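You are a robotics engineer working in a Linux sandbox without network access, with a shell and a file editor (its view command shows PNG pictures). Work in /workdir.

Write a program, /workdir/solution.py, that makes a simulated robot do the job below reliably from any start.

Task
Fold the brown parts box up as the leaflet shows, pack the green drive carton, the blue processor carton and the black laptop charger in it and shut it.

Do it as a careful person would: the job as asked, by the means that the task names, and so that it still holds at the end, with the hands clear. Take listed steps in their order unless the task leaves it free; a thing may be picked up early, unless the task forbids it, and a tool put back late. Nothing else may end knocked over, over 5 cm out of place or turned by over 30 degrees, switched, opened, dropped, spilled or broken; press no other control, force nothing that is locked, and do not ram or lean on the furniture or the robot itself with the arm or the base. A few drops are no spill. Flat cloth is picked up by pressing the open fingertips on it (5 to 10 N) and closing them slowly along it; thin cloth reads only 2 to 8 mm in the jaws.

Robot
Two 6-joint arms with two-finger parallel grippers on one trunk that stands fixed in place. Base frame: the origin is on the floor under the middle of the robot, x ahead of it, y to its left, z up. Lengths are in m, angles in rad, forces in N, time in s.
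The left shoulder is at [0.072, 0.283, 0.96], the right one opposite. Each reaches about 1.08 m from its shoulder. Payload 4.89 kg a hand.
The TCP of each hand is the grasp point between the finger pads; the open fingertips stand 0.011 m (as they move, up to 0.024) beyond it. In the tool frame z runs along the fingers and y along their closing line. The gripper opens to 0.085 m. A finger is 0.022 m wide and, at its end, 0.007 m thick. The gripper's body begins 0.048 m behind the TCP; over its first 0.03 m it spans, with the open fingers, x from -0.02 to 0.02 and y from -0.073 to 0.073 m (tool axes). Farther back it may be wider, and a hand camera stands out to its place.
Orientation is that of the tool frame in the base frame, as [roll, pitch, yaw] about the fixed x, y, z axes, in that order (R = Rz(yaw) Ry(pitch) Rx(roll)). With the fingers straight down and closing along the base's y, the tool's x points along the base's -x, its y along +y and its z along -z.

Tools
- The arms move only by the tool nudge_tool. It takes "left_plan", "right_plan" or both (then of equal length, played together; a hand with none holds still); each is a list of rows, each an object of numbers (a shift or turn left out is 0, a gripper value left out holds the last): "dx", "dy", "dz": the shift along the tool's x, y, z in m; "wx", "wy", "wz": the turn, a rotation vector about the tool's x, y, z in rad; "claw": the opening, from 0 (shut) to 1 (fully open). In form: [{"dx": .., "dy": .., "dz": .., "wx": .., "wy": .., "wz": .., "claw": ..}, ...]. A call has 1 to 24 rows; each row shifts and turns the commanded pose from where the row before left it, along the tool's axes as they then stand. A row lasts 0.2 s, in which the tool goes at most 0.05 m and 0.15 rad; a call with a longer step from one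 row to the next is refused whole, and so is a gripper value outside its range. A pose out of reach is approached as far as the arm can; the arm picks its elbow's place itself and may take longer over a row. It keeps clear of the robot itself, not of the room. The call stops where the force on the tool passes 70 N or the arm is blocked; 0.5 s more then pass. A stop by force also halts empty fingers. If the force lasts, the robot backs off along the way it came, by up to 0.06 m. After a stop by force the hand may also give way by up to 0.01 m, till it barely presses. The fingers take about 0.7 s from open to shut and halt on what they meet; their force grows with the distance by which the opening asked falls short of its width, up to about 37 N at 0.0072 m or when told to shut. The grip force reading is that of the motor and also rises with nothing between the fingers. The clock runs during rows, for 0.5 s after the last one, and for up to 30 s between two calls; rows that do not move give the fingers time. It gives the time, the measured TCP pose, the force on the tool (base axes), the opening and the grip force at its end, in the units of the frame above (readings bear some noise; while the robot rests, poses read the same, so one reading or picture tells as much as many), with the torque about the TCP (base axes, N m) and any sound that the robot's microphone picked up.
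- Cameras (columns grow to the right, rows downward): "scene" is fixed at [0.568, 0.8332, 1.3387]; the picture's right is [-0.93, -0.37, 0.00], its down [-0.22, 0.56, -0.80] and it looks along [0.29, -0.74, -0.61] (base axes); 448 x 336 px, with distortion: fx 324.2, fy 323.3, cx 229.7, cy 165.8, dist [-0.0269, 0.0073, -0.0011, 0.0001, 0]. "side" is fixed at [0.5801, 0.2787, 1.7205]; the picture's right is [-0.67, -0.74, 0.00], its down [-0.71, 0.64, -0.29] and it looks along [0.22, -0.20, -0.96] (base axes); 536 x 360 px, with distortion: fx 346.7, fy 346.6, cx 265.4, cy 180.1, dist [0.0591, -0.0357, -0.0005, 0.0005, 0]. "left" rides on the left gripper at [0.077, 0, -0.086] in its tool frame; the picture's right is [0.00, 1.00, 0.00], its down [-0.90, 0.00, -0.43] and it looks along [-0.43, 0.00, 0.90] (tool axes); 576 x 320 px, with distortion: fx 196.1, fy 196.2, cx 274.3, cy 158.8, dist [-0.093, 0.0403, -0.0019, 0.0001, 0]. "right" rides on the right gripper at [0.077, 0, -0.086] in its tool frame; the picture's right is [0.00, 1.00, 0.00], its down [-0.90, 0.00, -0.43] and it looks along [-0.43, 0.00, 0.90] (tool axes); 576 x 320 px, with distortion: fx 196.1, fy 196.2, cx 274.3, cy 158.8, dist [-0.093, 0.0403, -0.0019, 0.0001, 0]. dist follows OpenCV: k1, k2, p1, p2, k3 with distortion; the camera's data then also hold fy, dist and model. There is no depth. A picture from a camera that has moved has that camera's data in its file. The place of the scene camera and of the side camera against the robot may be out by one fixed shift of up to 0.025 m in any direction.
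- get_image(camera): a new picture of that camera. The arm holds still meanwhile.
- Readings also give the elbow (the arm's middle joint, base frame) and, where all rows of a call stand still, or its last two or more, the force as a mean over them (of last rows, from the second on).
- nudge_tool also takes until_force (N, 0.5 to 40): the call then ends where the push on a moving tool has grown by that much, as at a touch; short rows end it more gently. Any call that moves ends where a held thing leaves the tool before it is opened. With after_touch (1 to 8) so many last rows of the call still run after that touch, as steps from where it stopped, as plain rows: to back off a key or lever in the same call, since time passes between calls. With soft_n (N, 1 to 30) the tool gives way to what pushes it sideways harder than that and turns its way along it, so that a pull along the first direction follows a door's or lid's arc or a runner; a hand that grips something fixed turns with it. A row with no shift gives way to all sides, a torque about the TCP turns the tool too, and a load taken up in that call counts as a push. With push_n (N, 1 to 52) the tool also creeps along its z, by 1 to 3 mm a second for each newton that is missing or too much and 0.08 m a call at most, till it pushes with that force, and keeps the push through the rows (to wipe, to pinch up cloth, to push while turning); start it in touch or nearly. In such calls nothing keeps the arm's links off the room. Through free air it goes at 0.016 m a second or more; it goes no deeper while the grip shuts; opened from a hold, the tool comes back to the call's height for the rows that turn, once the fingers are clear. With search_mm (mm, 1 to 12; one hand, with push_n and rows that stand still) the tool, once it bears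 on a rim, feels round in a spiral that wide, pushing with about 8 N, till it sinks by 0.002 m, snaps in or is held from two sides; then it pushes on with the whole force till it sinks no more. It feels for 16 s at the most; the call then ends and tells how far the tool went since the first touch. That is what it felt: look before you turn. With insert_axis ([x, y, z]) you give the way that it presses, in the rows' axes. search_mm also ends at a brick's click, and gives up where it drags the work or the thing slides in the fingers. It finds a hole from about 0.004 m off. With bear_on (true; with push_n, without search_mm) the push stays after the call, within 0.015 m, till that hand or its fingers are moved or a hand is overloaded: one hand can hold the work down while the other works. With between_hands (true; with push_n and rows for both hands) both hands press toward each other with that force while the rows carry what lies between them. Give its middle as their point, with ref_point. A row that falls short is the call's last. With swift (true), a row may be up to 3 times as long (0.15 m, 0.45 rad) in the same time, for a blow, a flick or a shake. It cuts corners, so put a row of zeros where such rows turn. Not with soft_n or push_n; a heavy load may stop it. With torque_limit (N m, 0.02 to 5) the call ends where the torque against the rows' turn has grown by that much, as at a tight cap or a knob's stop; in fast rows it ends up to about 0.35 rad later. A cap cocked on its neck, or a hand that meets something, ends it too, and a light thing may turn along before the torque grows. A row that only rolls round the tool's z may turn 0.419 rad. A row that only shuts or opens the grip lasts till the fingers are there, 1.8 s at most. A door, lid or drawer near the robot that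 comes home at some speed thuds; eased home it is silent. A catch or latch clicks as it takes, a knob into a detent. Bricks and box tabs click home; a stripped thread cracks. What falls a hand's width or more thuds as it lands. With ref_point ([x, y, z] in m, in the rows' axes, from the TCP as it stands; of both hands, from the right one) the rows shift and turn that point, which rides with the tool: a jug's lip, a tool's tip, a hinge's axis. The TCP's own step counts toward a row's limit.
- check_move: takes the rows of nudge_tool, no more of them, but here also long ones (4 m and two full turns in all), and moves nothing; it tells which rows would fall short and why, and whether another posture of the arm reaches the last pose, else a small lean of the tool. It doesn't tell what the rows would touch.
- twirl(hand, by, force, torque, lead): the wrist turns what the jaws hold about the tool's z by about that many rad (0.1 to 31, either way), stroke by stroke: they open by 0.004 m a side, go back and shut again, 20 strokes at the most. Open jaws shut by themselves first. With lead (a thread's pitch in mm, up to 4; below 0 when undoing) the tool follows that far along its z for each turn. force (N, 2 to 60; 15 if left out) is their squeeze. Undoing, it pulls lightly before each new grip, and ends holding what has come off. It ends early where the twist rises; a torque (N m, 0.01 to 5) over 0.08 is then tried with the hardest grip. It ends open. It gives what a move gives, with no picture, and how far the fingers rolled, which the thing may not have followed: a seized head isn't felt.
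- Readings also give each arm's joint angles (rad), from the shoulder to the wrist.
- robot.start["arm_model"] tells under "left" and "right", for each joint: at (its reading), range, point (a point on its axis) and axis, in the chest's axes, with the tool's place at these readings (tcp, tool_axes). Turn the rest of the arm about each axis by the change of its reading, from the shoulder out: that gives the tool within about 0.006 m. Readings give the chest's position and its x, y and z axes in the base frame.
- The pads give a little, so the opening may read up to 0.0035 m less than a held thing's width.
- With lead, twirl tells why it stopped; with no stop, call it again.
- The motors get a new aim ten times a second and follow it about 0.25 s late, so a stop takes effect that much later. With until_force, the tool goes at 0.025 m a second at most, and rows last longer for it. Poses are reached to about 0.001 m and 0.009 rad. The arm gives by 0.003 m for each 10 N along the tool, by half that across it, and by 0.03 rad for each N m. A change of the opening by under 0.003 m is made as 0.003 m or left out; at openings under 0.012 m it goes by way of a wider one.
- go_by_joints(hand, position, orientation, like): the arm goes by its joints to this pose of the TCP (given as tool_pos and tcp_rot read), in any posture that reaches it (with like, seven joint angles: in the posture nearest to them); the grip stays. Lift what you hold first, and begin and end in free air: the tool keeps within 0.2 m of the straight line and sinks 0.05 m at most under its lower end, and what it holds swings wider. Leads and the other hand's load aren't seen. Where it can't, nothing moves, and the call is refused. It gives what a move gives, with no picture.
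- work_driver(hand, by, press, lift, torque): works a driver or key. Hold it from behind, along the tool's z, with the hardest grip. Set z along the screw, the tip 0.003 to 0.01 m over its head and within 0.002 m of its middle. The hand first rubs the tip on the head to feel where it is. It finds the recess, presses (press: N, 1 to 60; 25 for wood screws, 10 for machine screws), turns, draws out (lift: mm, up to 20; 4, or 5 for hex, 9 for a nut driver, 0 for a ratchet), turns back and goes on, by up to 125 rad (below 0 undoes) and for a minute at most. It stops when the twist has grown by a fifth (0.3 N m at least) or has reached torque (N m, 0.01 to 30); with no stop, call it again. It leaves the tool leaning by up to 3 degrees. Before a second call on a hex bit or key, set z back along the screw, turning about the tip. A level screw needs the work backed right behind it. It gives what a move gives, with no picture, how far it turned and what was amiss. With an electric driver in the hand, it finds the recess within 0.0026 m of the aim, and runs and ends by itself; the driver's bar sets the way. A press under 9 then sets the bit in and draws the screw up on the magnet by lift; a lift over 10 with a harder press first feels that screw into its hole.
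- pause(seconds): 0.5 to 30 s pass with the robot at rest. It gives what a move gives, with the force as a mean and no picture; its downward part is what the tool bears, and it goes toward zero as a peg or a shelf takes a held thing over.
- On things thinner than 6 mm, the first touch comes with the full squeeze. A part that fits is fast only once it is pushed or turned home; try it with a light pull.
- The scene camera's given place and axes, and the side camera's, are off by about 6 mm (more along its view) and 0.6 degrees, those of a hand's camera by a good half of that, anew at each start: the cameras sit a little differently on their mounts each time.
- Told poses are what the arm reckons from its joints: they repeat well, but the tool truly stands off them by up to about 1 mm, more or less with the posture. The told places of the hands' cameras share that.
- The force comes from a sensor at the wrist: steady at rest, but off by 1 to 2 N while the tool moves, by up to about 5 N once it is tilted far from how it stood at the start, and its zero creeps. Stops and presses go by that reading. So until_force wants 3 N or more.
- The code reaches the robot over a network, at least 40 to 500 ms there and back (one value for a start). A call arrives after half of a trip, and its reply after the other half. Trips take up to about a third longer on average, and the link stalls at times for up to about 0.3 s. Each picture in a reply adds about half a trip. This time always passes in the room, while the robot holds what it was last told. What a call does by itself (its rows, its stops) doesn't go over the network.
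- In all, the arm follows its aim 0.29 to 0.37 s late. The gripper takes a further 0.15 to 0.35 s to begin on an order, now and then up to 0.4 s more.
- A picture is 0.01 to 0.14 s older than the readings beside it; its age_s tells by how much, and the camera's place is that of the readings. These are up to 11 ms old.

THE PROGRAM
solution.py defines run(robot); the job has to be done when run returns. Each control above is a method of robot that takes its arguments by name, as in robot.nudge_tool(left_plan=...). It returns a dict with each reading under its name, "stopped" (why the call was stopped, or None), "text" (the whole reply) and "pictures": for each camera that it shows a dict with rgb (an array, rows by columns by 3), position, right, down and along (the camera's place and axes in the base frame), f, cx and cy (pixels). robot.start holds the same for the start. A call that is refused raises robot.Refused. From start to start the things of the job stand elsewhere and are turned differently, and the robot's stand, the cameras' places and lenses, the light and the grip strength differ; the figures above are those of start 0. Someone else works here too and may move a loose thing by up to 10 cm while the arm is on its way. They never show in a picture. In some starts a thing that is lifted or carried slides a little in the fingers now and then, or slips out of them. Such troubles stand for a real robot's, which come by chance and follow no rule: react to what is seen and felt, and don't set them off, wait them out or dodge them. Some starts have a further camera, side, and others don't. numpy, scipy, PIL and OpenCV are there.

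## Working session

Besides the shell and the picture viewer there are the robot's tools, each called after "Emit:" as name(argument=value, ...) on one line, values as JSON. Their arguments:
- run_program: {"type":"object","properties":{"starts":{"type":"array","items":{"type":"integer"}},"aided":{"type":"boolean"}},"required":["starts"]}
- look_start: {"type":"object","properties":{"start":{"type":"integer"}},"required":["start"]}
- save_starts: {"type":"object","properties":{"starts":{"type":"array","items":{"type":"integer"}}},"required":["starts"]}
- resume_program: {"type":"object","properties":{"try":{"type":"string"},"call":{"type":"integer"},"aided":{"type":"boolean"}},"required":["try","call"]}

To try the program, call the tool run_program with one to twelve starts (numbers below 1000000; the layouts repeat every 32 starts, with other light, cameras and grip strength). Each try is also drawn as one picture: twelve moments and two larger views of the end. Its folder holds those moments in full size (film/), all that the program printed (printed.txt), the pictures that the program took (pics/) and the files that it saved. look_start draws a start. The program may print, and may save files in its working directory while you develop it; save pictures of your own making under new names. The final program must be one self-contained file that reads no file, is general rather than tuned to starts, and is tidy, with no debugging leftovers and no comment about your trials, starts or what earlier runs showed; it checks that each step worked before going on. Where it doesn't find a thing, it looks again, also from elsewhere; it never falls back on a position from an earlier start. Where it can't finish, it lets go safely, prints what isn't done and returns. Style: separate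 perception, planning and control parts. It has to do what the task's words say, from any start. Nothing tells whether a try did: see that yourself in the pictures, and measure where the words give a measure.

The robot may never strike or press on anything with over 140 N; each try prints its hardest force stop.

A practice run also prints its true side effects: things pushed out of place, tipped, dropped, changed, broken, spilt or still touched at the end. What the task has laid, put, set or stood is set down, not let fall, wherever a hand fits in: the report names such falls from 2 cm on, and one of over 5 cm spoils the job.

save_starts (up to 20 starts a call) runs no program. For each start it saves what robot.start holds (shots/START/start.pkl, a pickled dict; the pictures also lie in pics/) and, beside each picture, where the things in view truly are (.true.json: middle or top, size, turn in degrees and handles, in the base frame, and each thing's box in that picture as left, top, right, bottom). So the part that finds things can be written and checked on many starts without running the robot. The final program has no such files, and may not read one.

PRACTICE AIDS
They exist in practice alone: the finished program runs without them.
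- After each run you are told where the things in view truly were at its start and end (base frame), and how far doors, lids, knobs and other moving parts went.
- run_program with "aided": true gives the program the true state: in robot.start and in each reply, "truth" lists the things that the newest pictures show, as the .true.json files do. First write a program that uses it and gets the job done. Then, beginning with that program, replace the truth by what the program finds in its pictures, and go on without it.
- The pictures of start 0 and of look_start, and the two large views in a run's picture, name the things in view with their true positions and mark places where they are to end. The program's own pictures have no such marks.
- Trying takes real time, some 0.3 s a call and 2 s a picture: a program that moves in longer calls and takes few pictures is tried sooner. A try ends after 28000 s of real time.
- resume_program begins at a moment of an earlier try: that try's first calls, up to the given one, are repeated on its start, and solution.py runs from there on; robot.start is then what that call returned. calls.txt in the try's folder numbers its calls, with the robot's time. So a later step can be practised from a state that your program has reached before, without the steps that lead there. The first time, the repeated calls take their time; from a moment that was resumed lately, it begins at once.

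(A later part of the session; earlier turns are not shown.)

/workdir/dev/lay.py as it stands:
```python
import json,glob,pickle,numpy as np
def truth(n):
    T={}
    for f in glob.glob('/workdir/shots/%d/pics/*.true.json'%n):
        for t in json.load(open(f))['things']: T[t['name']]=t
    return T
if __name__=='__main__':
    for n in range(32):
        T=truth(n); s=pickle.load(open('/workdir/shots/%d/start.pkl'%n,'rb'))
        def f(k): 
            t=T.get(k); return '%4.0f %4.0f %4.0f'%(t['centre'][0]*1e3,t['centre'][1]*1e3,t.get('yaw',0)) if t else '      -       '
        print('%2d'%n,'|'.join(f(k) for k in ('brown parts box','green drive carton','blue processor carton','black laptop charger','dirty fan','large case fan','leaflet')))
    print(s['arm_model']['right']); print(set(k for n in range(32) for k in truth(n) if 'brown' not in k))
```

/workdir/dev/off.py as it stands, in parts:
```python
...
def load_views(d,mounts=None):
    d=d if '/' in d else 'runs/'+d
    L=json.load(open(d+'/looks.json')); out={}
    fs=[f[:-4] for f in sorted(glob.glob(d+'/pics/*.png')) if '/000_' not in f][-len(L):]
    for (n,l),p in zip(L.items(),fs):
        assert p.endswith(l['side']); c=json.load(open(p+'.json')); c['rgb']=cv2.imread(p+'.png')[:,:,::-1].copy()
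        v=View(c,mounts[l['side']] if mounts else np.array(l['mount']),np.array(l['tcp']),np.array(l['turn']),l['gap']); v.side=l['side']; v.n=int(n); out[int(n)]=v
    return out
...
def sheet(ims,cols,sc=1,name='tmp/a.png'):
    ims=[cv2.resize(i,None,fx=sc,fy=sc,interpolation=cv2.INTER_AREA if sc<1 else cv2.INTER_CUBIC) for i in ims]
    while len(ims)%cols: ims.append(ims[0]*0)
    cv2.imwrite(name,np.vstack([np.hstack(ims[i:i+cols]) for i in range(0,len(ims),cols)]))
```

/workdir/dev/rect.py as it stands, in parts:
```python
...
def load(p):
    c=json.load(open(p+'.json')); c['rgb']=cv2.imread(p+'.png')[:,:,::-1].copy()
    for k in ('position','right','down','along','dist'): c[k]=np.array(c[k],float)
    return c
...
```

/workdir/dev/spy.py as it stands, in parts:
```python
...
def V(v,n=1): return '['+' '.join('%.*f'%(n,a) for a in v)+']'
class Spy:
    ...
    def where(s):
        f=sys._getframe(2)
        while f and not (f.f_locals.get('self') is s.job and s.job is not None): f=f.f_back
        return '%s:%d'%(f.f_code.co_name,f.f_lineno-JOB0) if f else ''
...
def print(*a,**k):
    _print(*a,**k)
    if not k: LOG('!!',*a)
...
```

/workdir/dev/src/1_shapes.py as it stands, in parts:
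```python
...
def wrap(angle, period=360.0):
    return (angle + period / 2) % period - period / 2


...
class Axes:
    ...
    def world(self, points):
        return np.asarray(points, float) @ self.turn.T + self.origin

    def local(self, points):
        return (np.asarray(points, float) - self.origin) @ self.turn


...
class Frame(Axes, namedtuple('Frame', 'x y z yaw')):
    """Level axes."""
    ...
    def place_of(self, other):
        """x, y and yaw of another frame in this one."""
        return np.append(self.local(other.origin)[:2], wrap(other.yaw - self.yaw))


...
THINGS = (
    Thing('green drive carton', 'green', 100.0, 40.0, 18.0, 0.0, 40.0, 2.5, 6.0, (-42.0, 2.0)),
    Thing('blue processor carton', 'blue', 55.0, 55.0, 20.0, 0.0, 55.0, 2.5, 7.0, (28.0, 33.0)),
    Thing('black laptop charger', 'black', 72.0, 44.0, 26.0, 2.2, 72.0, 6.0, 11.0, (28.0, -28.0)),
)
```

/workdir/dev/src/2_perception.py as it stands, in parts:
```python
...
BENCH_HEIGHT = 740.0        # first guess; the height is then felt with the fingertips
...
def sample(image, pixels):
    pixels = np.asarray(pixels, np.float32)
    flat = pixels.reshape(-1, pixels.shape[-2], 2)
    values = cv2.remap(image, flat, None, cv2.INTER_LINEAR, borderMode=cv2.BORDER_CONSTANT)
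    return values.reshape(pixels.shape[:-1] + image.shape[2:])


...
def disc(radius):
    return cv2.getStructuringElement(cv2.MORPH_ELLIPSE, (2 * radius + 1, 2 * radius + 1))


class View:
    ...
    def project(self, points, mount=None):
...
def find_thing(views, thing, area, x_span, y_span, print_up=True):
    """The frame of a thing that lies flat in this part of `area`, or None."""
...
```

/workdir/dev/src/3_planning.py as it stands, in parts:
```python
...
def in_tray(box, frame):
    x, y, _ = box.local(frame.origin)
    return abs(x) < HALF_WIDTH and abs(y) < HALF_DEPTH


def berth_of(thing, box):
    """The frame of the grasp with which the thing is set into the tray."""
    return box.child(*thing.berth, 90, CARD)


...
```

View /workdir/tmp/a.png

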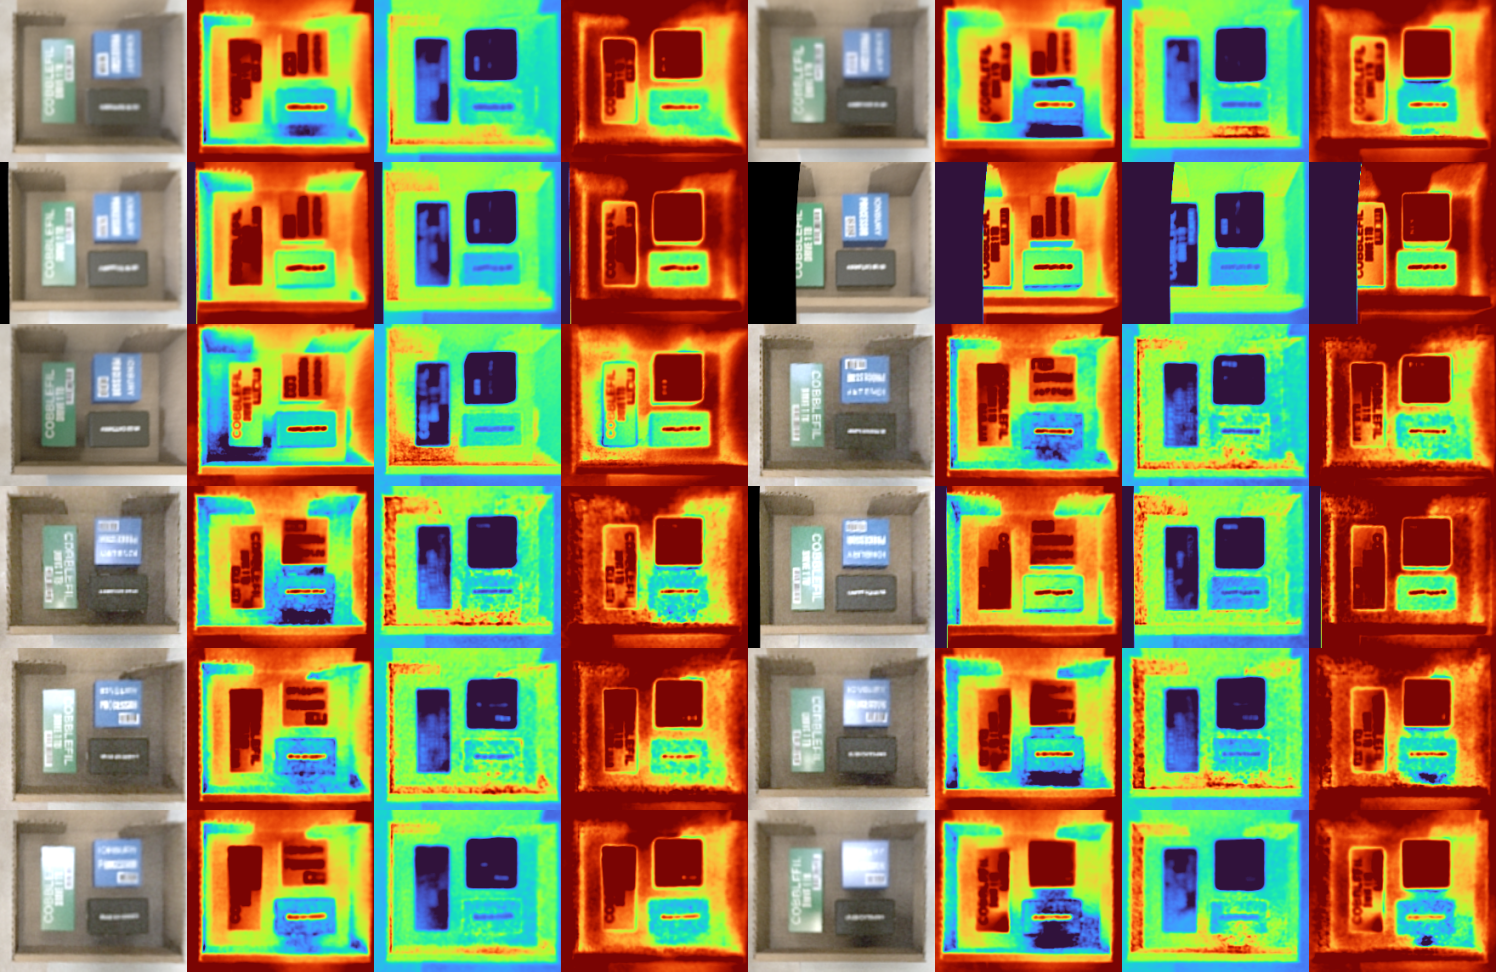

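```bash
cd /workdir && cat > tmp/s4.py <<'E'
exec(open('dev/off.py').read())
import pickle,os
T=THINGS[2]
data=[]
for d in sorted(glob.glob('runs/037*')+glob.glob('runs/040*')+glob.glob('runs/042*')):
    L=json.load(open(d+'/looks.json')); V=load_views(d)
    S=json.load(open(d+'/states.json'))
    if '19' not in S: continue
    n0=S['19']['n']; n1=S['20']['n'] if '20' in S else 338
    for n,l in L.items():
        if not n0<=int(n)<=n1 or l['side']!='right' or 'black' not in l['truth']: continue
        c=l['truth']['black']
        if c[4]>5 or c[2]>0.76: continue
        data.append((d[5:],int(n),V[int(n)],Frame(*l['box']),Frame(*l['bench']),Frame(c[0]*1e3,c[1]*1e3,c[2]*1e3-13,c[3])))
pickle.dump([(a,b,(v.picture,v.mount,v.free),*r) for a,b,v,*r in data][:0],open('tmp/x.pkl','wb'))
QS=[]; _f=fit_thing
def fit_thing(*a):
    r=_f(*a); QS.append(r[0]); return r
old=dark_evidence
def mk(k,w0,step,soft):
    def dark_evidence(view,lettering):
        r,g,b=np.moveaxis(np.log(cv2.GaussianBlur(view.rgb,(0,0),0.7)),-1,0)
        m=r+k*cv2.GaussianBlur(abs(r-b-w0),(0,0),0.7)
        m=cv2.morphologyEx(cv2.morphologyEx(m,cv2.MORPH_CLOSE,disc(1)),cv2.MORPH_OPEN,disc(lettering))
        coloured = cv2.morphologyEx(np.uint8(view.colours['green'] | view.colours['blue']), cv2.MORPH_OPEN, disc(2))
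        coloured = cv2.morphologyEx(coloured, cv2.MORPH_CLOSE, disc(lettering))
        return [np.where(coloured,-1,np.clip((level-m)/soft,-1,1)) for level in np.arange(-0.5,-1.7,-step)]
    return dark_evidence
variants=[old,mk(1.5,0.05,0.15,0.1),mk(1.0,0.0,0.15,0.1)]
for name,n,v,box,bench,f in data:
    tray=in_tray(box,f); out=[]
    for dark_evidence in variants:
        QS.clear()
        g=find_thing([v],T,berth_of(T,box),(-24,24),(-24,24)) if tray else find_thing([v],T,bench,(0,460),(0,700))
        e=None if g is None else g.place_of(f)
        if e is not None: e[2]=wrap(e[2],180)
        out.append('%5.2f %-18s'%(max(QS,default=0),'NONE' if e is None else ' '.join('%5.1f'%a for a in e)))
    print('%-12s %d %s'%(name,n,'T' if tray else 'b'),' | '.join(out))
E
time python3 tmp/s4.py
```

```text
037_start0   296 b  0.54 NONE               |  0.61 -311.9 -192.3 -27.4 |  0.64 -301.3 -208.3 -24.4
037_start0   299 b  0.95  -0.8   0.3  -0.4  |  0.94  -1.3   0.1   0.1  |  0.95  -1.2   0.5  -0.4 
037_start0   302 b  0.94  -0.8   2.1  -0.4  |  0.91  -1.0   1.4   0.1  |  0.94  -1.0   1.4   0.1 
037_start0   313 b  0.95   0.2   0.3   0.6  |  0.88  -0.2   0.3  -0.9  |  0.84  -0.2   0.3  -0.9 
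037_start0   315 b  0.83  -1.3   0.8   0.1  |  0.87  -1.3   0.8   0.6  |  0.87  -1.5   0.8   0.6 
037_start0   326 T  0.51 NONE               |  0.17 NONE               |  0.33 NONE              
037_start0   328 T  0.49 NONE               |  0.42 NONE               |  0.42 NONE              
037_start0   330 T  0.25 NONE               |  0.52 NONE               |  0.60 NONE              
037_start0   332 T  0.25 NONE               |  0.27 NONE               |  0.30 NONE              
037_start0   334 T  0.80  -0.8   2.9  -1.2  |  0.32 NONE               |  0.80  -1.2   4.3  -0.2 
037_start0   336 T  0.34 NONE               |  0.55 NONE               |  0.61  -3.3   2.4  -1.2 
037_start0   338 T  0.72 -12.9   2.9   1.3  |  0.65 -10.5   3.9   2.3  |  0.70  -2.3   4.4  -1.2 
037_start22  283 b  0.66 NONE               |  0.52 NONE               |  0.64 NONE              
037_start22  286 b  0.96   1.6   0.6   0.1  |  0.95   1.6   0.1   0.1  |  0.95   1.6   0.1   0.1 
037_start22  289 b  0.89   4.1   3.7   1.6  |  0.93   4.2   3.4   0.6  |  0.93   4.1   3.7   1.1 
037_start22  301 b  0.95   1.7   0.6   0.6  |  0.89   1.9   0.6  -0.9  |  0.93   1.7   0.6   0.6 
037_start22  303 b  0.87  -0.1   2.1   0.1  |  0.85  -0.6   1.6   0.6  |  0.84  -0.1   1.6   0.6 
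037_start22  314 T  0.25 NONE               |  0.39 NONE               |  0.31 NONE              
037_start22  316 T  0.23 NONE               |  0.49 NONE               |  0.46 NONE              
037_start22  318 T  0.36 NONE               |  0.45 NONE               |  0.56 NONE              
037_start22  320 T  0.29 NONE               |  0.44 NONE               |  0.45 NONE              
037_start22  322 T  0.68   1.7   3.5  -4.0  |  0.29 NONE               |  0.29 NONE              
037_start22  324 T  0.70   0.6   1.1   0.0  |  0.71  -0.1   3.7   0.0  |  0.75  -0.6   3.6   1.0 
037_start22  326 T  0.61  -1.5   3.6   1.0  |  0.14 NONE               |  0.09 NONE              
037_start28  297 b  0.60 -321.9 -209.9 -21.4 |  0.72 -322.4 -210.5 -21.4 |  0.73 -322.9 -209.9 -21.4
037_start28  300 b  0.92   0.1   3.1   0.1  |  0.94  -0.3   2.6  -0.9  |  0.89  -0.6   2.7  -0.4 
037_start28  303 b  0.88  -0.6   0.2   0.1  |  0.95  -0.6  -0.3  -0.4  |  0.95  -0.2  -0.1   0.1 
037_start28  314 b  0.95  -0.0   2.0   0.1  |  0.88   1.4   2.0   0.6  |  0.92   0.4   2.0   0.6 
037_start28  316 b  0.81  -1.1   0.5   1.6  |  0.88  -1.2  -0.3   0.1  |  0.87  -1.2  -0.3   0.1 
037_start28  327 T  0.59 NONE               |  0.69   0.2  -0.1  -0.4  |  0.76   0.2  -0.1  -0.4 
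037_start28  329 T  0.22 NONE               |  0.35 NONE               |  0.39 NONE              
037_start28  331 T  0.23 NONE               |  0.58 NONE               |  0.37 NONE              
037_start28  333 T  0.25 NONE               |  0.29 NONE               |  0.33 NONE              
037_start28  335 T  0.77  -1.5   2.0   1.1  |  0.36 NONE               |  0.79  -1.3   2.9   0.6 
037_start28  337 T  0.25 NONE               |  0.60   1.3   0.9  -0.4  |  0.73   1.3   0.9  -0.4 
037_start28  339 T  0.70  -0.8   2.4   0.1  |  0.35 NONE               |  0.72  -1.8   2.9  -0.4 
037_start5   344 b  0.64 NONE               |  0.49 NONE               |  0.57 NONE              
037_start5   347 b  0.93   1.9  -0.9  -0.1  |  0.94   2.3  -0.9  -1.1  |  0.93   2.3  -0.9  -1.1 
037_start5   350 b  0.91  -1.2  -0.3  -0.1  |  0.94  -0.2  -0.3  -0.1  |  0.93  -0.7  -0.3   0.4 
037_start5   361 b  0.91  -0.9  -1.0  -0.1  |  0.84  -0.5  -0.9   1.4  |  0.88  -0.5  -0.1  -0.1 
037_start5   363 b  0.90  -0.7  -0.5  -1.1  |  0.83  -0.5  -1.0  -1.1  |  0.82  -0.5  -1.0  -1.1 
037_start5   375 T  0.69   0.9  -0.4   1.7  |  0.75   1.4  -0.4   0.2  |  0.67   1.4  -0.9   1.7 
040_start10  311 b  0.57 NONE               |  0.45 NONE               |  0.52 NONE              
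040_start10  314 b  0.95  -0.9   1.6   0.1  |  0.95  -0.5   0.7  -0.4  |  0.95  -0.9   1.1   0.1 
040_start10  317 b  0.81  -0.1  -0.0  -0.4  |  0.78  -0.1  -0.6   0.1  |  0.82  -0.1  -0.0  -0.4 
040_start10  329 b  0.94  -0.1   2.2   0.6  |  0.92   0.4   1.8   0.1  |  0.94  -0.0   1.8  -0.4 
040_start10  331 b  0.88  -0.5   2.2  -0.4  |  0.88  -0.6   1.7   0.1  |  0.88  -0.6   2.2   0.6 
040_start10  342 T  0.06 NONE               |  0.18 NONE               |  0.13 NONE              
040_start10  344 T  0.65 NONE               |  0.35 NONE               |  0.32 NONE              
040_start10  346 T  0.24 NONE               |  0.52 NONE               |  0.57 NONE              
040_start10  348 T  0.28 NONE               |  0.22 NONE               |  0.25 NONE              
040_start10  350 T  0.41 NONE               |  0.28 NONE               |  0.30 NONE              
040_start10  352 T  0.91  -0.5   0.8   0.6  |  0.88  -1.0   2.9   0.1  |  0.90  -1.0   1.9   0.1 
040_start10  354 T  0.44 NONE               |  0.64  -0.5   2.8   1.1  |  0.73  -0.5   2.8   1.1 
040_start10  356 T  0.69 -10.6   3.7   1.1  |  0.67  -1.5   4.8   0.6  |  0.68 -10.6   3.6   2.1 
040_start11  292 b  0.69 NONE               |  0.61 NONE               |  0.62 NONE              
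040_start11  295 b  0.94   0.0   0.0   0.0  |  0.95   0.0  -0.5   0.0  |  0.94   0.0  -0.5   0.0 
040_start11  298 b  0.95  -0.5   1.0   0.0  |  0.94  -0.3   1.0  -0.5  |  0.93  -0.7   0.5  -0.5 
040_start11  309 b  0.95   0.3   0.7   0.5  |  0.95   0.3   0.2   0.0  |  0.95   0.3   0.2   0.5 
040_start11  311 b  0.91  -1.2  -1.1   0.0  |  0.90  -1.2  -1.1   0.0  |  0.93  -1.2  -1.6   0.0 
040_start11  322 T  0.48 NONE               |  0.54 NONE               |  0.40 NONE              
040_start11  324 T  0.57 NONE               |  0.36 NONE               |  0.51 NONE              
040_start11  326 T  0.27 NONE               |  0.54 NONE               |  0.29 NONE              
040_start11  328 T  0.32 NONE               |  0.39 NONE               |  0.26 NONE              
040_start11  330 T  0.32 NONE               |  0.30 NONE               |  0.31 NONE              
040_start11  332 T  0.85   0.0   0.8   0.1  |  0.31 NONE               |  0.78  -0.4   1.8   0.1 
040_start11  334 T  0.40 NONE               |  0.50 NONE               |  0.68   0.0   0.8   0.1 
040_start11  336 T  0.73  -2.5   1.8   0.1  |  0.32 NONE               |  0.71  -0.5   2.8   1.1 
040_start13  298 b  0.94   1.6  -1.8   0.6  |  0.92   1.6  -1.4  -0.9  |  0.93   1.1  -1.3   0.1 
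040_start13  301 b  0.90   0.6   0.1  -0.9  |  0.80   1.6   0.2   1.1  |  0.86   1.6   0.2   1.1 
040_start13  303 b  0.80   0.1   0.1   0.1  |  0.86  -0.4   0.6   0.6  |  0.85  -0.4   1.1   1.1 
040_start13  314 T  0.51 NONE               |  0.26 NONE               |  0.20 NONE              
040_start13  316 T  0.42 NONE               |  0.37 NONE               |  0.46 NONE              
040_start13  318 T  0.16 NONE               |  0.57 NONE               |  0.39 NONE              
040_start13  320 T  0.41 NONE               |  0.51 NONE               |  0.52 NONE              
040_start13  322 T  0.40 NONE               |  0.37 NONE               |  0.37 NONE              
040_start13  324 T  0.66  -0.9   0.2  -1.2  |  0.33 NONE               |  0.84  -0.9   1.7  -1.2 
040_start13  326 T  0.19 NONE               |  0.43 NONE               |  0.46 NONE              
040_start13  328 T  0.47 NONE               |  0.69  -3.9   3.2  -1.2  |  0.74  -2.0   2.1   0.8 
040_start16  272 b  0.65 NONE               |  0.50 NONE               |  0.61 NONE              
040_start16  275 b  0.95  -0.5  -0.1   1.2  |  0.94  -1.0  -0.1   0.2  |  0.94  -1.0  -0.1   0.2 
040_start16  278 b  0.91   1.1   0.2   0.2  |  0.89   0.5   0.2  -0.3  |  0.87   0.5   0.2  -0.3 
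040_start16  290 b  0.96  -0.7   0.1  -0.3  |  0.94  -0.7  -0.9   2.2  |  0.94  -0.7  -0.9   2.2 
040_start16  292 b  0.91  -1.8   0.6   0.7  |  0.92  -1.7   0.6   0.7  |  0.91  -1.7   0.6   0.7 
040_start16  303 T  0.63   0.3   0.5  -0.5  |  0.48 NONE               |  0.23 NONE              
040_start2   294 b  0.64 NONE               |  0.57 NONE               |  0.66 NONE              
040_start2   297 b  0.94  -3.0  -1.4  -0.2  |  0.94  -2.4  -1.4   0.3  |  0.94  -2.5  -1.4  -0.2 
040_start2   300 b  0.94   0.0   0.6  -0.2  |  0.95   0.0   0.1   0.3  |  0.95   0.0   0.1  -0.2 
040_start2   312 b  0.92  -1.7  -0.1   1.3  |  0.89  -2.7  -0.1  -0.2  |  0.89  -2.7  -0.1   0.3 
040_start2   314 b  0.83  -1.2  -1.1   0.3  |  0.72  -1.2  -0.1   0.3  |  0.85  -1.2  -1.1   0.3 
040_start2   325 T  0.14 NONE               |  0.10 NONE               |  0.12 NONE              
040_start2   327 T  0.67 NONE               |  0.49 NONE               |  0.51 NONE              
040_start2   329 T  0.27 NONE               |  0.60   0.4  -0.2  -0.9  |  0.60   0.4  -0.2  -0.9 
040_start2   331 T  0.34 NONE               |  0.45 NONE               |  0.51 NONE              
040_start2   333 T  0.46 NONE               |  0.74  -1.9  22.8   0.6  |  0.71  -1.1  23.8  -1.4 
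040_start2   335 T  0.80  -0.5   0.3  -1.9  |  0.91   0.5   2.7  -0.4  |  0.93   0.5   1.8   0.1 
040_start2   337 T  0.37 NONE               |  0.54 NONE               |  0.70   0.4   2.3   2.1 
040_start2   339 T  0.73  -0.5   0.8  -0.9  |  0.69  -1.5   2.7  -0.4  |  0.75  -0.4   1.8  -2.9 
040_start20  284 b  0.71 NONE               |  0.55 NONE               |  0.62 NONE              
040_start20  287 b  0.95  -0.3   1.3   0.3  |  0.92   0.2   1.3   0.3  |  0.95   0.2   1.3   0.3 
040_start20  290 b  0.90  -1.3   1.7   0.8  |  0.90  -0.8   1.8   0.8  |  0.90  -0.8   1.8   1.8 
040_start20  302 b  0.88   0.2   1.0  -0.2  |  0.82   0.3   1.5  -0.2  |  0.88   0.3   1.0   1.3 
040_start20  305 b  0.88  -0.3   1.4   0.8  |  0.87  -0.8   1.0   0.3  |  0.87  -0.8   1.2   0.3 
040_start20  317 T  0.15 NONE               |  0.12 NONE               |  0.20 NONE              
040_start20  319 T  0.40 NONE               |  0.56 NONE               |  0.55 NONE              
040_start20  321 T  0.25 NONE               |  0.60  -1.2  -0.3  -1.1  |  0.65  -1.2  -0.8  -1.1 
040_start20  323 T  0.19 NONE               |  0.36 NONE               |  0.38 NONE              
040_start20  325 T  0.27 NONE               |  0.26 NONE               |  0.32 NONE              
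040_start20  327 T  0.82  -0.2   1.2   0.4  |  0.31 NONE               |  0.88  -0.2   2.2   0.4 
040_start20  329 T  0.28 NONE               |  0.58 NONE               |  0.68  -0.2   1.2   0.9 
040_start20  331 T  0.56 NONE               |  0.21 NONE               |  0.72  -0.2   3.2   0.4 
040_start4   290 b  0.68 NONE               |  0.60 NONE               |  0.65 NONE              
040_start4   293 b  0.94  -0.1   1.8   1.4  |  0.93   0.4   1.8   1.4  |  0.93   0.9   2.1   1.4 
040_start4   296 b  0.92  -0.6  -0.6   0.4  |  0.93  -0.7  -0.6   0.4  |  0.91  -0.6  -0.6   0.9 
040_start4   308 b  0.92   0.6   1.1  -0.1  |  0.86   1.0   1.1   0.9  |  0.90   0.6   1.1  -0.1 
040_start4   310 b  0.91  -0.4  -1.4   0.9  |  0.91  -0.4  -1.9   0.4  |  0.90  -0.4  -1.4   0.4 
040_start4   322 T  0.55 NONE               |  0.23 NONE               |  0.35 NONE              
040_start4   324 T  0.42 NONE               |  0.48 NONE               |  0.51 NONE              
040_start4   326 T  0.18 NONE               |  0.57 NONE               |  0.35 NONE              
040_start4   328 T  0.24 NONE               |  0.24 NONE               |  0.15 NONE              
040_start4   330 T  0.36 NONE               |  0.30 NONE               |  0.30 NONE              
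040_start4   332 T  0.86  -1.5   1.5   0.3  |  0.34 NONE               |  0.80  -2.0   2.5   0.3 
040_start4   334 T  0.26 NONE               |  0.60 NONE               |  0.60  -1.0  -0.0   3.3 
040_start4   336 T  0.20 NONE               |  0.30 NONE               |  0.32 NONE              
040_start6   287 b  0.94   1.6  -1.9   0.1  |  0.93   1.9  -1.9   0.6  |  0.93   2.1  -1.9   0.1 
040_start6   290 b  0.95  -0.6  -0.9  -0.4  |  0.91  -0.6  -0.8  -0.4  |  0.91  -0.6  -0.8  -0.4 
040_start6   292 b  0.78  -0.3  -1.1   0.1  |  0.78  -0.3  -1.1   0.1  |  0.84  -0.3  -0.1  -0.4 
040_start6   303 T  0.29 NONE               |  0.28 NONE               |  0.46 NONE              
040_start6   305 T  0.63  -1.7 -22.1   0.3  |  0.61  -0.3  -1.1   2.3  |  0.57 NONE              
040_start6   308 T  0.33 NONE               |  0.21 NONE               |  0.26 NONE              
040_start6   310 T  0.23 NONE               |  0.23 NONE               |  0.18 NONE              
040_start6   313 T  0.28 NONE               |  0.34 NONE               |  0.51 NONE              
040_start6   315 T  0.61  -2.3 -21.6   1.3  |  0.60 NONE               |  0.50 NONE              
040_start6   317 T  0.15 NONE               |  0.58 NONE               |  0.61  -0.8  -1.6   1.8 
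040_start6   319 T  0.36 NONE               |  0.40 NONE               |  0.48 NONE              
040_start7   268 b  0.66 NONE               |  0.44 NONE               |  0.49 NONE              
040_start7   271 b  0.94   1.5   1.5  -0.1  |  0.94   1.0   1.5  -0.1  |  0.95   1.0   1.5  -0.1 
040_start7   274 b  0.94  -0.1  -1.3   0.4  |  0.94  -0.5  -1.5   0.4  |  0.94  -0.5  -1.5   0.4 
040_start7   285 b  0.93   1.5   1.0  -0.6  |  0.87   1.5   0.6  -0.1  |  0.92   1.5   0.5  -0.6 
040_start7   288 b  0.91  -0.0  -0.9  -0.6  |  0.89  -0.0  -0.9  -0.6  |  0.89  -0.0  -0.9  -0.6 
040_start8   277 b  0.69 NONE               |  0.42 NONE               |  0.59 NONE              
040_start8   280 b  0.95  -2.4   0.7  -0.5  |  0.94  -1.9   0.2  -0.0  |  0.95  -2.4   0.7  -0.5 
040_start8   283 b  0.91   0.6   1.4  -0.5  |  0.88   1.1   0.4  -0.0  |  0.85   1.1   0.4  -0.0 
040_start8   294 b  0.92  -1.3   0.6  -0.0  |  0.88  -1.7   1.1  -1.0  |  0.88  -1.5   1.1  -0.5 
040_start8   296 b  0.82  -0.5   3.1  -0.0  |  0.88   0.0   2.6  -0.0  |  0.87  -0.5   3.1  -0.0 
040_start8   305 b  0.95  -2.5   1.4  -0.0  |  0.95  -2.5   1.0  -0.5  |  0.94  -2.5   1.4  -0.0 
040_start8   308 b  0.95  -0.5   1.5  -0.5  |  0.86  -0.4   2.0  -2.0  |  0.93  -0.5   1.5  -0.5 
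040_start8   310 b  0.85   0.4   2.9  -0.5  |  0.88   0.7   2.4  -0.0  |  0.86   0.7   2.9   0.5 
040_start8   321 T  0.13 NONE               |  0.31 NONE               |  0.14 NONE              
040_start8   323 T  0.47 NONE               |  0.51 NONE               |  0.48 NONE              
040_start8   325 T  0.22 NONE               |  0.71   1.1   0.6   1.2  |  0.71   1.1   0.6   1.2 
040_start8   327 T  0.23 NONE               |  0.25 NONE               |  0.40 NONE              
040_start8   329 T  0.36 NONE               |  0.30 NONE               |  0.30 NONE              
040_start8   331 T  0.85   1.1   1.6  -0.3  |  0.88   1.6   3.6   0.2  |  0.91   1.6   2.6  -0.3 
040_start8   333 T  0.36 NONE               |  0.61   1.1   3.6   1.2  |  0.62   0.9   2.1   3.7 
040_start8   335 T  0.60  -3.9   3.1   0.7  |  0.69 -11.1   3.5   4.2  |  0.72  -0.4   4.1   1.2 
042_start7   271 b  0.94   1.5   1.7   0.4  |  0.95   1.0   1.5  -0.1  |  0.95   1.0   1.5  -0.1 
042_start7   274 b  0.92  -0.1  -1.3  -0.1  |  0.93  -0.5  -1.5  -0.1  |  0.93  -0.5  -1.5  -0.1 
042_start7   284 b  0.91   1.4   1.1  -0.1  |  0.85   1.4   0.6   0.9  |  0.91   1.4   0.5  -0.1 
042_start7   287 b  0.92   0.3  -0.9  -0.6  |  0.90   0.4  -0.9  -0.1  |  0.88   0.4  -0.9  -0.6 
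042_start7   296 b  0.95  -0.9   1.5  -0.1  |  0.96  -0.4   1.0  -0.1  |  0.96  -0.9   1.5  -0.1 
042_start7   299 b  0.90   1.4   2.8  -0.1  |  0.92   1.4   2.3  -0.1  |  0.91   1.4   2.8  -0.1 
042_start7   301 b  0.95   0.1   1.0  -0.1  |  0.96   0.0   1.0  -0.1  |  0.97   0.0   1.0  -0.1 
042_start7   303 b  0.95   1.1   0.9   0.4  |  0.95   1.0   0.9   0.4  |  0.95   1.0   0.9   0.4 
042_start7   305 b  0.85  -0.6   0.8   0.9  |  0.78  -0.1   0.8   0.9  |  0.85  -0.1   0.8   0.9 
042_start7   307 b  0.94  -0.1   1.3  -0.1  |  0.92  -0.1   1.8  -1.1  |  0.90   0.4   1.8  -1.1 
042_start7   309 b  0.90   0.9   1.3   0.4  |  0.90   1.1   0.9   0.4  |  0.89   1.1   0.9   0.4 
042_start7   319 T  0.09 NONE               |  0.18 NONE               |  0.19 NONE              
042_start7   321 T  0.46 NONE               |  0.34 NONE               |  0.49 NONE              
042_start7   323 T  0.35 NONE               |  0.62   0.3  -0.5   1.0  |  0.66   0.3  -1.0   0.5 
042_start7   325 T  0.16 NONE               |  0.20 NONE               |  0.23 NONE              
042_start7   328 T  0.68   0.7   4.5   1.5  |  0.24 NONE               |  0.28 NONE              
042_start7   331 T  0.23 NONE               |  0.60  -1.4   1.5   0.5  |  0.57 NONE              
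042_start7   333 T  0.21 NONE               |  0.77   0.6  -2.5  -0.5  |  0.73   1.6  -2.1  -0.5 
042_start7   335 T  0.09 NONE               |  0.22 NONE               |  0.25 NONE              
042_start7   337 T  0.06 NONE               |  0.23 NONE               |  0.11 NONE              
real	1m19.973s
user	1m10.331s
sys	0m3.215s
```

```bash
cd /workdir && cat > tmp/s5.py <<'E'
exec(open('dev/off.py').read())
T=THINGS[2]; ims=[]
def crop(v,a,box):
    g=box.world(np.dstack([*np.meshgrid(np.arange(-40,110,.8),np.arange(60,-95,-.8)),np.full((194,188),29.)]))
    return sample(np.float32(a),v.project(g))
C=lambda a:cv2.applyColorMap(np.uint8(np.clip(a,0,1)*255),cv2.COLORMAP_TURBO)
for d,ns in (('042_start7',(323,331,335,337)),('040_start13',(318,)),('040_start4',(326,))):
    V=load_views(d); L=json.load(open('runs/'+d+'/looks.json'))
    for n in ns:
        view=v=V[n]; box=Frame(*L[str(n)]['box']); lettering=int(np.clip(8 * view.picture['f'] / (view.place[2] - BENCH_HEIGHT), 4, 12))
        r,g,b=np.moveaxis(np.log(cv2.GaussianBlur(v.rgb,(0,0),0.7)),-1,0)
        m0=r+1.0*cv2.GaussianBlur(abs(r-b),(0,0),0.7)
        m=cv2.morphologyEx(cv2.morphologyEx(m0,cv2.MORPH_CLOSE,disc(1)),cv2.MORPH_OPEN,disc(lettering))
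        coloured = cv2.morphologyEx(np.uint8(view.colours['green'] | view.colours['blue']), cv2.MORPH_OPEN, disc(2))
        coloured = cv2.morphologyEx(coloured, cv2.MORPH_CLOSE, disc(lettering))
        gx=cv2.Sobel(r,cv2.CV_32F,1,0)/8; gy=cv2.Sobel(r,cv2.CV_32F,0,1)/8
        ims+=[np.uint8(255*np.clip(crop(v,v.rgb[...,::-1],box),0,1)**0.6),C(crop(v,m0+2,box)/2),C(crop(v,m+2,box)/2),C(crop(v,coloured,box)),C(crop(v,np.hypot(gx,gy),box)*5)]
sheet(ims,10,0.8)
E
python3 tmp/s5.py
```

```text
(no output)
```

View /workdir/tmp/a.png

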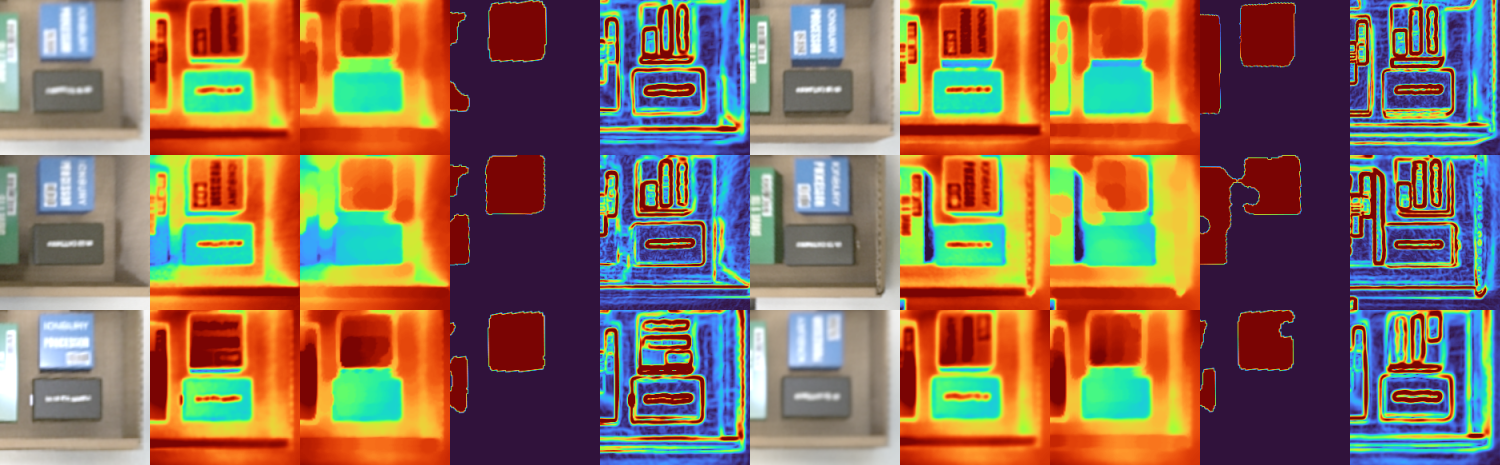

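```bash
cd /workdir && cat > tmp/s4.py <<'E'
exec(open('dev/off.py').read())
T=THINGS[2]
data=[]
for d in sorted(glob.glob('runs/037*')+glob.glob('runs/040*')+glob.glob('runs/042*')):
    L=json.load(open(d+'/looks.json')); V=load_views(d)
    S=json.load(open(d+'/states.json'))
    if '19' not in S: continue
    n0=S['19']['n']; n1=S['20']['n'] if '20' in S else 338
    for n,l in L.items():
        if not n0<int(n)<=n1 or l['side']!='right' or 'black' not in l['truth']: continue
        c=l['truth']['black']
        if c[4]>5 or c[2]>0.76: continue
        box=Frame(*l['box']); f=Frame(c[0]*1e3,c[1]*1e3,c[2]*1e3-13,c[3]); p=box.local(l['tcp'])
        kind='bench' if not in_tray(box,f) else 'T%+04d%+04d'%(round(p[0],-1),round(p[1],-1)) if p[2]>200 else 'Tclose'
        data.append((d[5:],int(n),V[int(n)],box,Frame(*l['bench']),f,kind))
QS=[]; _f=fit_thing
def fit_thing(*a):
    r=_f(*a); QS.append(r[0]); return r
old=dark_evidence
def mk(k=1.0,share=0.45,least=0.2,soft=0.08,top=-0.5,G=9,P=3,E=6):
    def dark_evidence(view,lettering):
        logs=np.log(cv2.GaussianBlur(view.rgb,(0,0),0.7))
        m=logs.max(2)+k*np.ptp(logs,axis=2)
        m=np.where(view.free>0,m,0)
        m=cv2.medianBlur(np.uint8(np.clip((m+3)*80,0,240)),2*(lettering+1)+1).astype(np.float32)/80-3
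        sq=lambda n:np.ones((n*lettering|1,)*2,np.uint8)
        ground=cv2.morphologyEx(m,cv2.MORPH_CLOSE,sq(G))
        patch=cv2.erode(cv2.morphologyEx(m,cv2.MORPH_CLOSE,sq(P)),sq(E))
        level=np.minimum(np.minimum(patch+share*(ground-patch),ground-least),top)
        return [np.clip((level-m)/soft,-1,1)]
    return dark_evidence
def test(name,fn):
    global dark_evidence
    dark_evidence=fn; R={}
    for run,n,v,box,bench,f,kind in data:
        QS.clear()
        g=find_thing([v],T,berth_of(T,box),(-44,44),(-44,44)) if kind!='bench' else find_thing([v],T,bench,(0,460),(0,700))
        e=np.nan if g is None else np.hypot(*g.place_of(f)[:2])
        R.setdefault(kind,[]).append((max(QS,default=0),e))
    print(name)
    for kind,r in sorted(R.items()):
        r=np.array(r); ok=r[:,1]<5.5
        if len(r)>3: print('   %-10s n=%2d ok=%2d wrong=%d q min %.2f med %.2f err med %.1f max %.1f'%(kind,len(r),ok.sum(),(r[:,1]>=5.5).sum(),r[:,0].min(),np.median(r[:,0]),np.median(r[ok,1]) if ok.any() else 0,r[ok,1].max() if ok.any() else 0))
if __name__=='__main__':
    for kw in eval(sys.argv[1]): test(kw,old if kw is None else mk(**kw))
E
time python3 tmp/s4.py "[None,{},dict(k=1.5),dict(share=0.6,least=0.15)]"
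```

```text
None
   T+000+010  n=10 ok= 0 wrong=2 q min 0.33 med 0.57 err med 0.0 max 0.0
   T+020-020  n=15 ok= 8 wrong=0 q min 0.42 med 0.62 err med 1.8 max 3.0
   T+030-180  n= 4 ok= 4 wrong=0 q min 0.80 med 0.85 err med 1.4 max 2.1
   T+040-180  n= 4 ok= 4 wrong=0 q min 0.77 med 0.81 err med 1.9 max 3.0
   T+060-090  n=12 ok= 0 wrong=0 q min 0.18 med 0.27 err med 0.0 max 0.0
   T+070-070  n= 4 ok= 0 wrong=0 q min 0.25 med 0.29 err med 0.0 max 0.0
   T+080-070  n= 4 ok= 0 wrong=0 q min 0.25 med 0.38 err med 0.0 max 0.0
   T+080-220  n= 5 ok= 0 wrong=1 q min 0.24 med 0.30 err med 0.0 max 0.0
   T+090-140  n= 4 ok= 4 wrong=0 q min 0.60 med 0.73 err med 2.8 max 5.0
   T+100-140  n= 4 ok= 1 wrong=2 q min 0.56 med 0.70 err med 2.5 max 2.5
   T-020-050  n= 9 ok= 2 wrong=0 q min 0.49 med 0.55 err med 2.3 max 2.5
   Tclose     n= 6 ok= 0 wrong=0 q min 0.26 med 0.29 err med 0.0 max 0.0
   bench      n=66 ok=65 wrong=1 q min 0.78 med 0.92 err med 1.4 max 3.3
{}
   T+000+010  n=10 ok= 0 wrong=0 q min -0.06 med 0.29 err med 0.0 max 0.0
   T+020-020  n=15 ok=10 wrong=0 q min 0.32 med 0.63 err med 1.8 max 3.6
   T+030-180  n= 4 ok= 4 wrong=0 q min 0.75 med 0.77 err med 3.3 max 4.4
   T+040-180  n= 4 ok= 4 wrong=0 q min 0.74 med 0.77 err med 3.8 max 4.9
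   T+060-090  n=12 ok=12 wrong=0 q min 0.63 med 0.74 err med 1.3 max 2.8
   T+070-070  n= 4 ok= 1 wrong=0 q min 0.45 med 0.52 err med 1.3 max 1.3
   T+080-070  n= 4 ok= 2 wrong=0 q min 0.44 med 0.55 err med 2.0 max 2.4
   T+080-220  n= 5 ok= 0 wrong=1 q min 0.42 med 0.47 err med 0.0 max 0.0
   T+090-140  n= 4 ok= 4 wrong=0 q min 0.72 med 0.75 err med 4.2 max 5.3
   T+100-140  n= 4 ok= 3 wrong=1 q min 0.72 med 0.74 err med 4.7 max 5.5
   T-020-050  n= 9 ok= 2 wrong=0 q min 0.46 med 0.54 err med 3.1 max 4.0
   Tclose     n= 6 ok= 3 wrong=0 q min 0.46 med 0.62 err med 2.6 max 4.5
   bench      n=66 ok=65 wrong=0 q min 0.44 med 0.86 err med 1.4 max 4.4
{'k': 1.5}
   T+000+010  n=10 ok= 4 wrong=0 q min 0.28 med 0.57 err med 1.1 max 2.4
   T+020-020  n=15 ok= 9 wrong=0 q min 0.37 med 0.67 err med 1.9 max 4.0
   T+030-180  n= 4 ok= 3 wrong=1 q min 0.86 med 0.87 err med 4.8 max 5.0
   T+040-180  n= 4 ok= 2 wrong=2 q min 0.83 med 0.87 err med 4.6 max 5.2
   T+060-090  n=12 ok=12 wrong=0 q min 0.75 med 0.81 err med 1.9 max 3.6
   T+070-070  n= 4 ok= 4 wrong=0 q min 0.64 med 0.71 err med 2.4 max 2.8
   T+080-070  n= 4 ok= 3 wrong=0 q min 0.57 med 0.70 err med 3.7 max 5.0
   T+080-220  n= 5 ok= 0 wrong=1 q min 0.38 med 0.42 err med 0.0 max 0.0
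   T+090-140  n= 4 ok= 2 wrong=2 q min 0.86 med 0.88 err med 4.8 max 5.4
   T+100-140  n= 4 ok= 0 wrong=4 q min 0.86 med 0.87 err med 0.0 max 0.0
   T-020-050  n= 9 ok= 1 wrong=0 q min 0.48 med 0.54 err med 3.0 max 3.0
   Tclose     n= 6 ok= 4 wrong=0 q min 0.53 med 0.68 err med 2.7 max 4.5
   bench      n=66 ok=65 wrong=0 q min 0.46 med 0.85 err med 1.4 max 3.7
{'share': 0.6, 'least': 0.15}
   T+000+010  n=10 ok= 0 wrong=0 q min 0.10 med 0.30 err med 0.0 max 0.0
   T+020-020  n=15 ok= 2 wrong=0 q min 0.28 med 0.48 err med 2.3 max 2.6
   T+030-180  n= 4 ok= 1 wrong=0 q min 0.55 med 0.59 err med 3.2 max 3.2
   T+040-180  n= 4 ok= 3 wrong=0 q min 0.57 med 0.63 err med 3.8 max 3.9
   T+060-090  n=12 ok= 9 wrong=0 q min 0.57 med 0.63 err med 1.3 max 2.5
   T+070-070  n= 4 ok= 0 wrong=0 q min 0.24 med 0.31 err med 0.0 max 0.0
   T+080-070  n= 4 ok= 0 wrong=0 q min 0.35 med 0.38 err med 0.0 max 0.0
   T+080-220  n= 5 ok= 0 wrong=1 q min 0.44 med 0.46 err med 0.0 max 0.0
   T+090-140  n= 4 ok= 2 wrong=0 q min 0.52 med 0.60 err med 3.7 max 4.6
   T+100-140  n= 4 ok= 3 wrong=1 q min 0.61 med 0.62 err med 4.7 max 5.4
   T-020-050  n= 9 ok= 0 wrong=0 q min 0.34 med 0.40 err med 0.0 max 0.0
   Tclose     n= 6 ok= 0 wrong=0 q min 0.30 med 0.47 err med 0.0 max 0.0
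   bench      n=66 ok=63 wrong=0 q min 0.56 med 0.78 err med 1.4 max 3.4
real	1m9.436s
user	1m2.056s
sys	0m2.855s
```

```bash
cd /workdir && sed -i "s/ok=r\[:,1\]<5.5/ok=r[:,1]<7/; s/r\[:,1\]>=5.5/r[:,1]>=7/; s/if len(r)>3: print/if len(r)>5: print/" tmp/s4.py && (python3 tmp/s4.py "[dict(k=1.5,share=0.35),dict(k=2,share=0.4,top=-0.4),dict(k=2,share=0.3,top=-0.4)]" > tmp/o1 & python3 tmp/s4.py "[dict(k=1.5,share=0.35,G=8,P=4),dict(k=1.5,share=0.35,G=12),dict(k=2.5,share=0.35,top=-0.3)]" > tmp/o2; wait; cat tmp/o1 tmp/o2)
```

```text
{'k': 1.5, 'share': 0.35}
   T+000+010  n=10 ok= 5 wrong=0 q min 0.24 med 0.61 err med 1.5 max 3.3
   T+020-020  n=15 ok=12 wrong=0 q min 0.39 med 0.71 err med 2.5 max 5.5
   T+060-090  n=12 ok=12 wrong=0 q min 0.78 med 0.85 err med 1.9 max 3.6
   T-020-050  n= 9 ok= 2 wrong=0 q min 0.52 med 0.53 err med 2.3 max 2.3
   Tclose     n= 6 ok= 6 wrong=0 q min 0.63 med 0.75 err med 2.7 max 4.9
   bench      n=66 ok=65 wrong=0 q min 0.59 med 0.87 err med 1.4 max 4.4
{'k': 2, 'share': 0.4, 'top': -0.4}
   T+000+010  n=10 ok= 8 wrong=0 q min 0.36 med 0.68 err med 2.1 max 4.2
   T+020-020  n=15 ok=12 wrong=0 q min 0.36 med 0.63 err med 2.7 max 6.9
   T+060-090  n=12 ok=12 wrong=0 q min 0.82 med 0.86 err med 2.5 max 4.0
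   T-020-050  n= 9 ok= 1 wrong=0 q min 0.50 med 0.54 err med 3.6 max 3.6
   Tclose     n= 6 ok= 6 wrong=0 q min 0.64 med 0.77 err med 3.3 max 5.4
   bench      n=66 ok=64 wrong=0 q min 0.50 med 0.85 err med 1.4 max 3.7
{'k': 2, 'share': 0.3, 'top': -0.4}
   T+000+010  n=10 ok= 8 wrong=0 q min 0.31 med 0.70 err med 2.0 max 3.6
   T+020-020  n=15 ok=14 wrong=0 q min 0.35 med 0.75 err med 2.5 max 6.8
   T+060-090  n=12 ok=12 wrong=0 q min 0.81 med 0.86 err med 2.3 max 3.9
   T-020-050  n= 9 ok= 2 wrong=0 q min 0.49 med 0.54 err med 3.9 max 4.6
   Tclose     n= 6 ok= 6 wrong=0 q min 0.75 med 0.83 err med 3.3 max 4.8
   bench      n=66 ok=65 wrong=0 q min 0.57 med 0.87 err med 1.4 max 4.4bash:  8548 Killed                     python3 tmp/s4.py "[dict(k=1.5,share=0.35,G=8,P=4),dict(k=1.5,share=0.35,G=12),dict(k=2.5,share=0.35,top=-0.3)]" > tmp/o2
```

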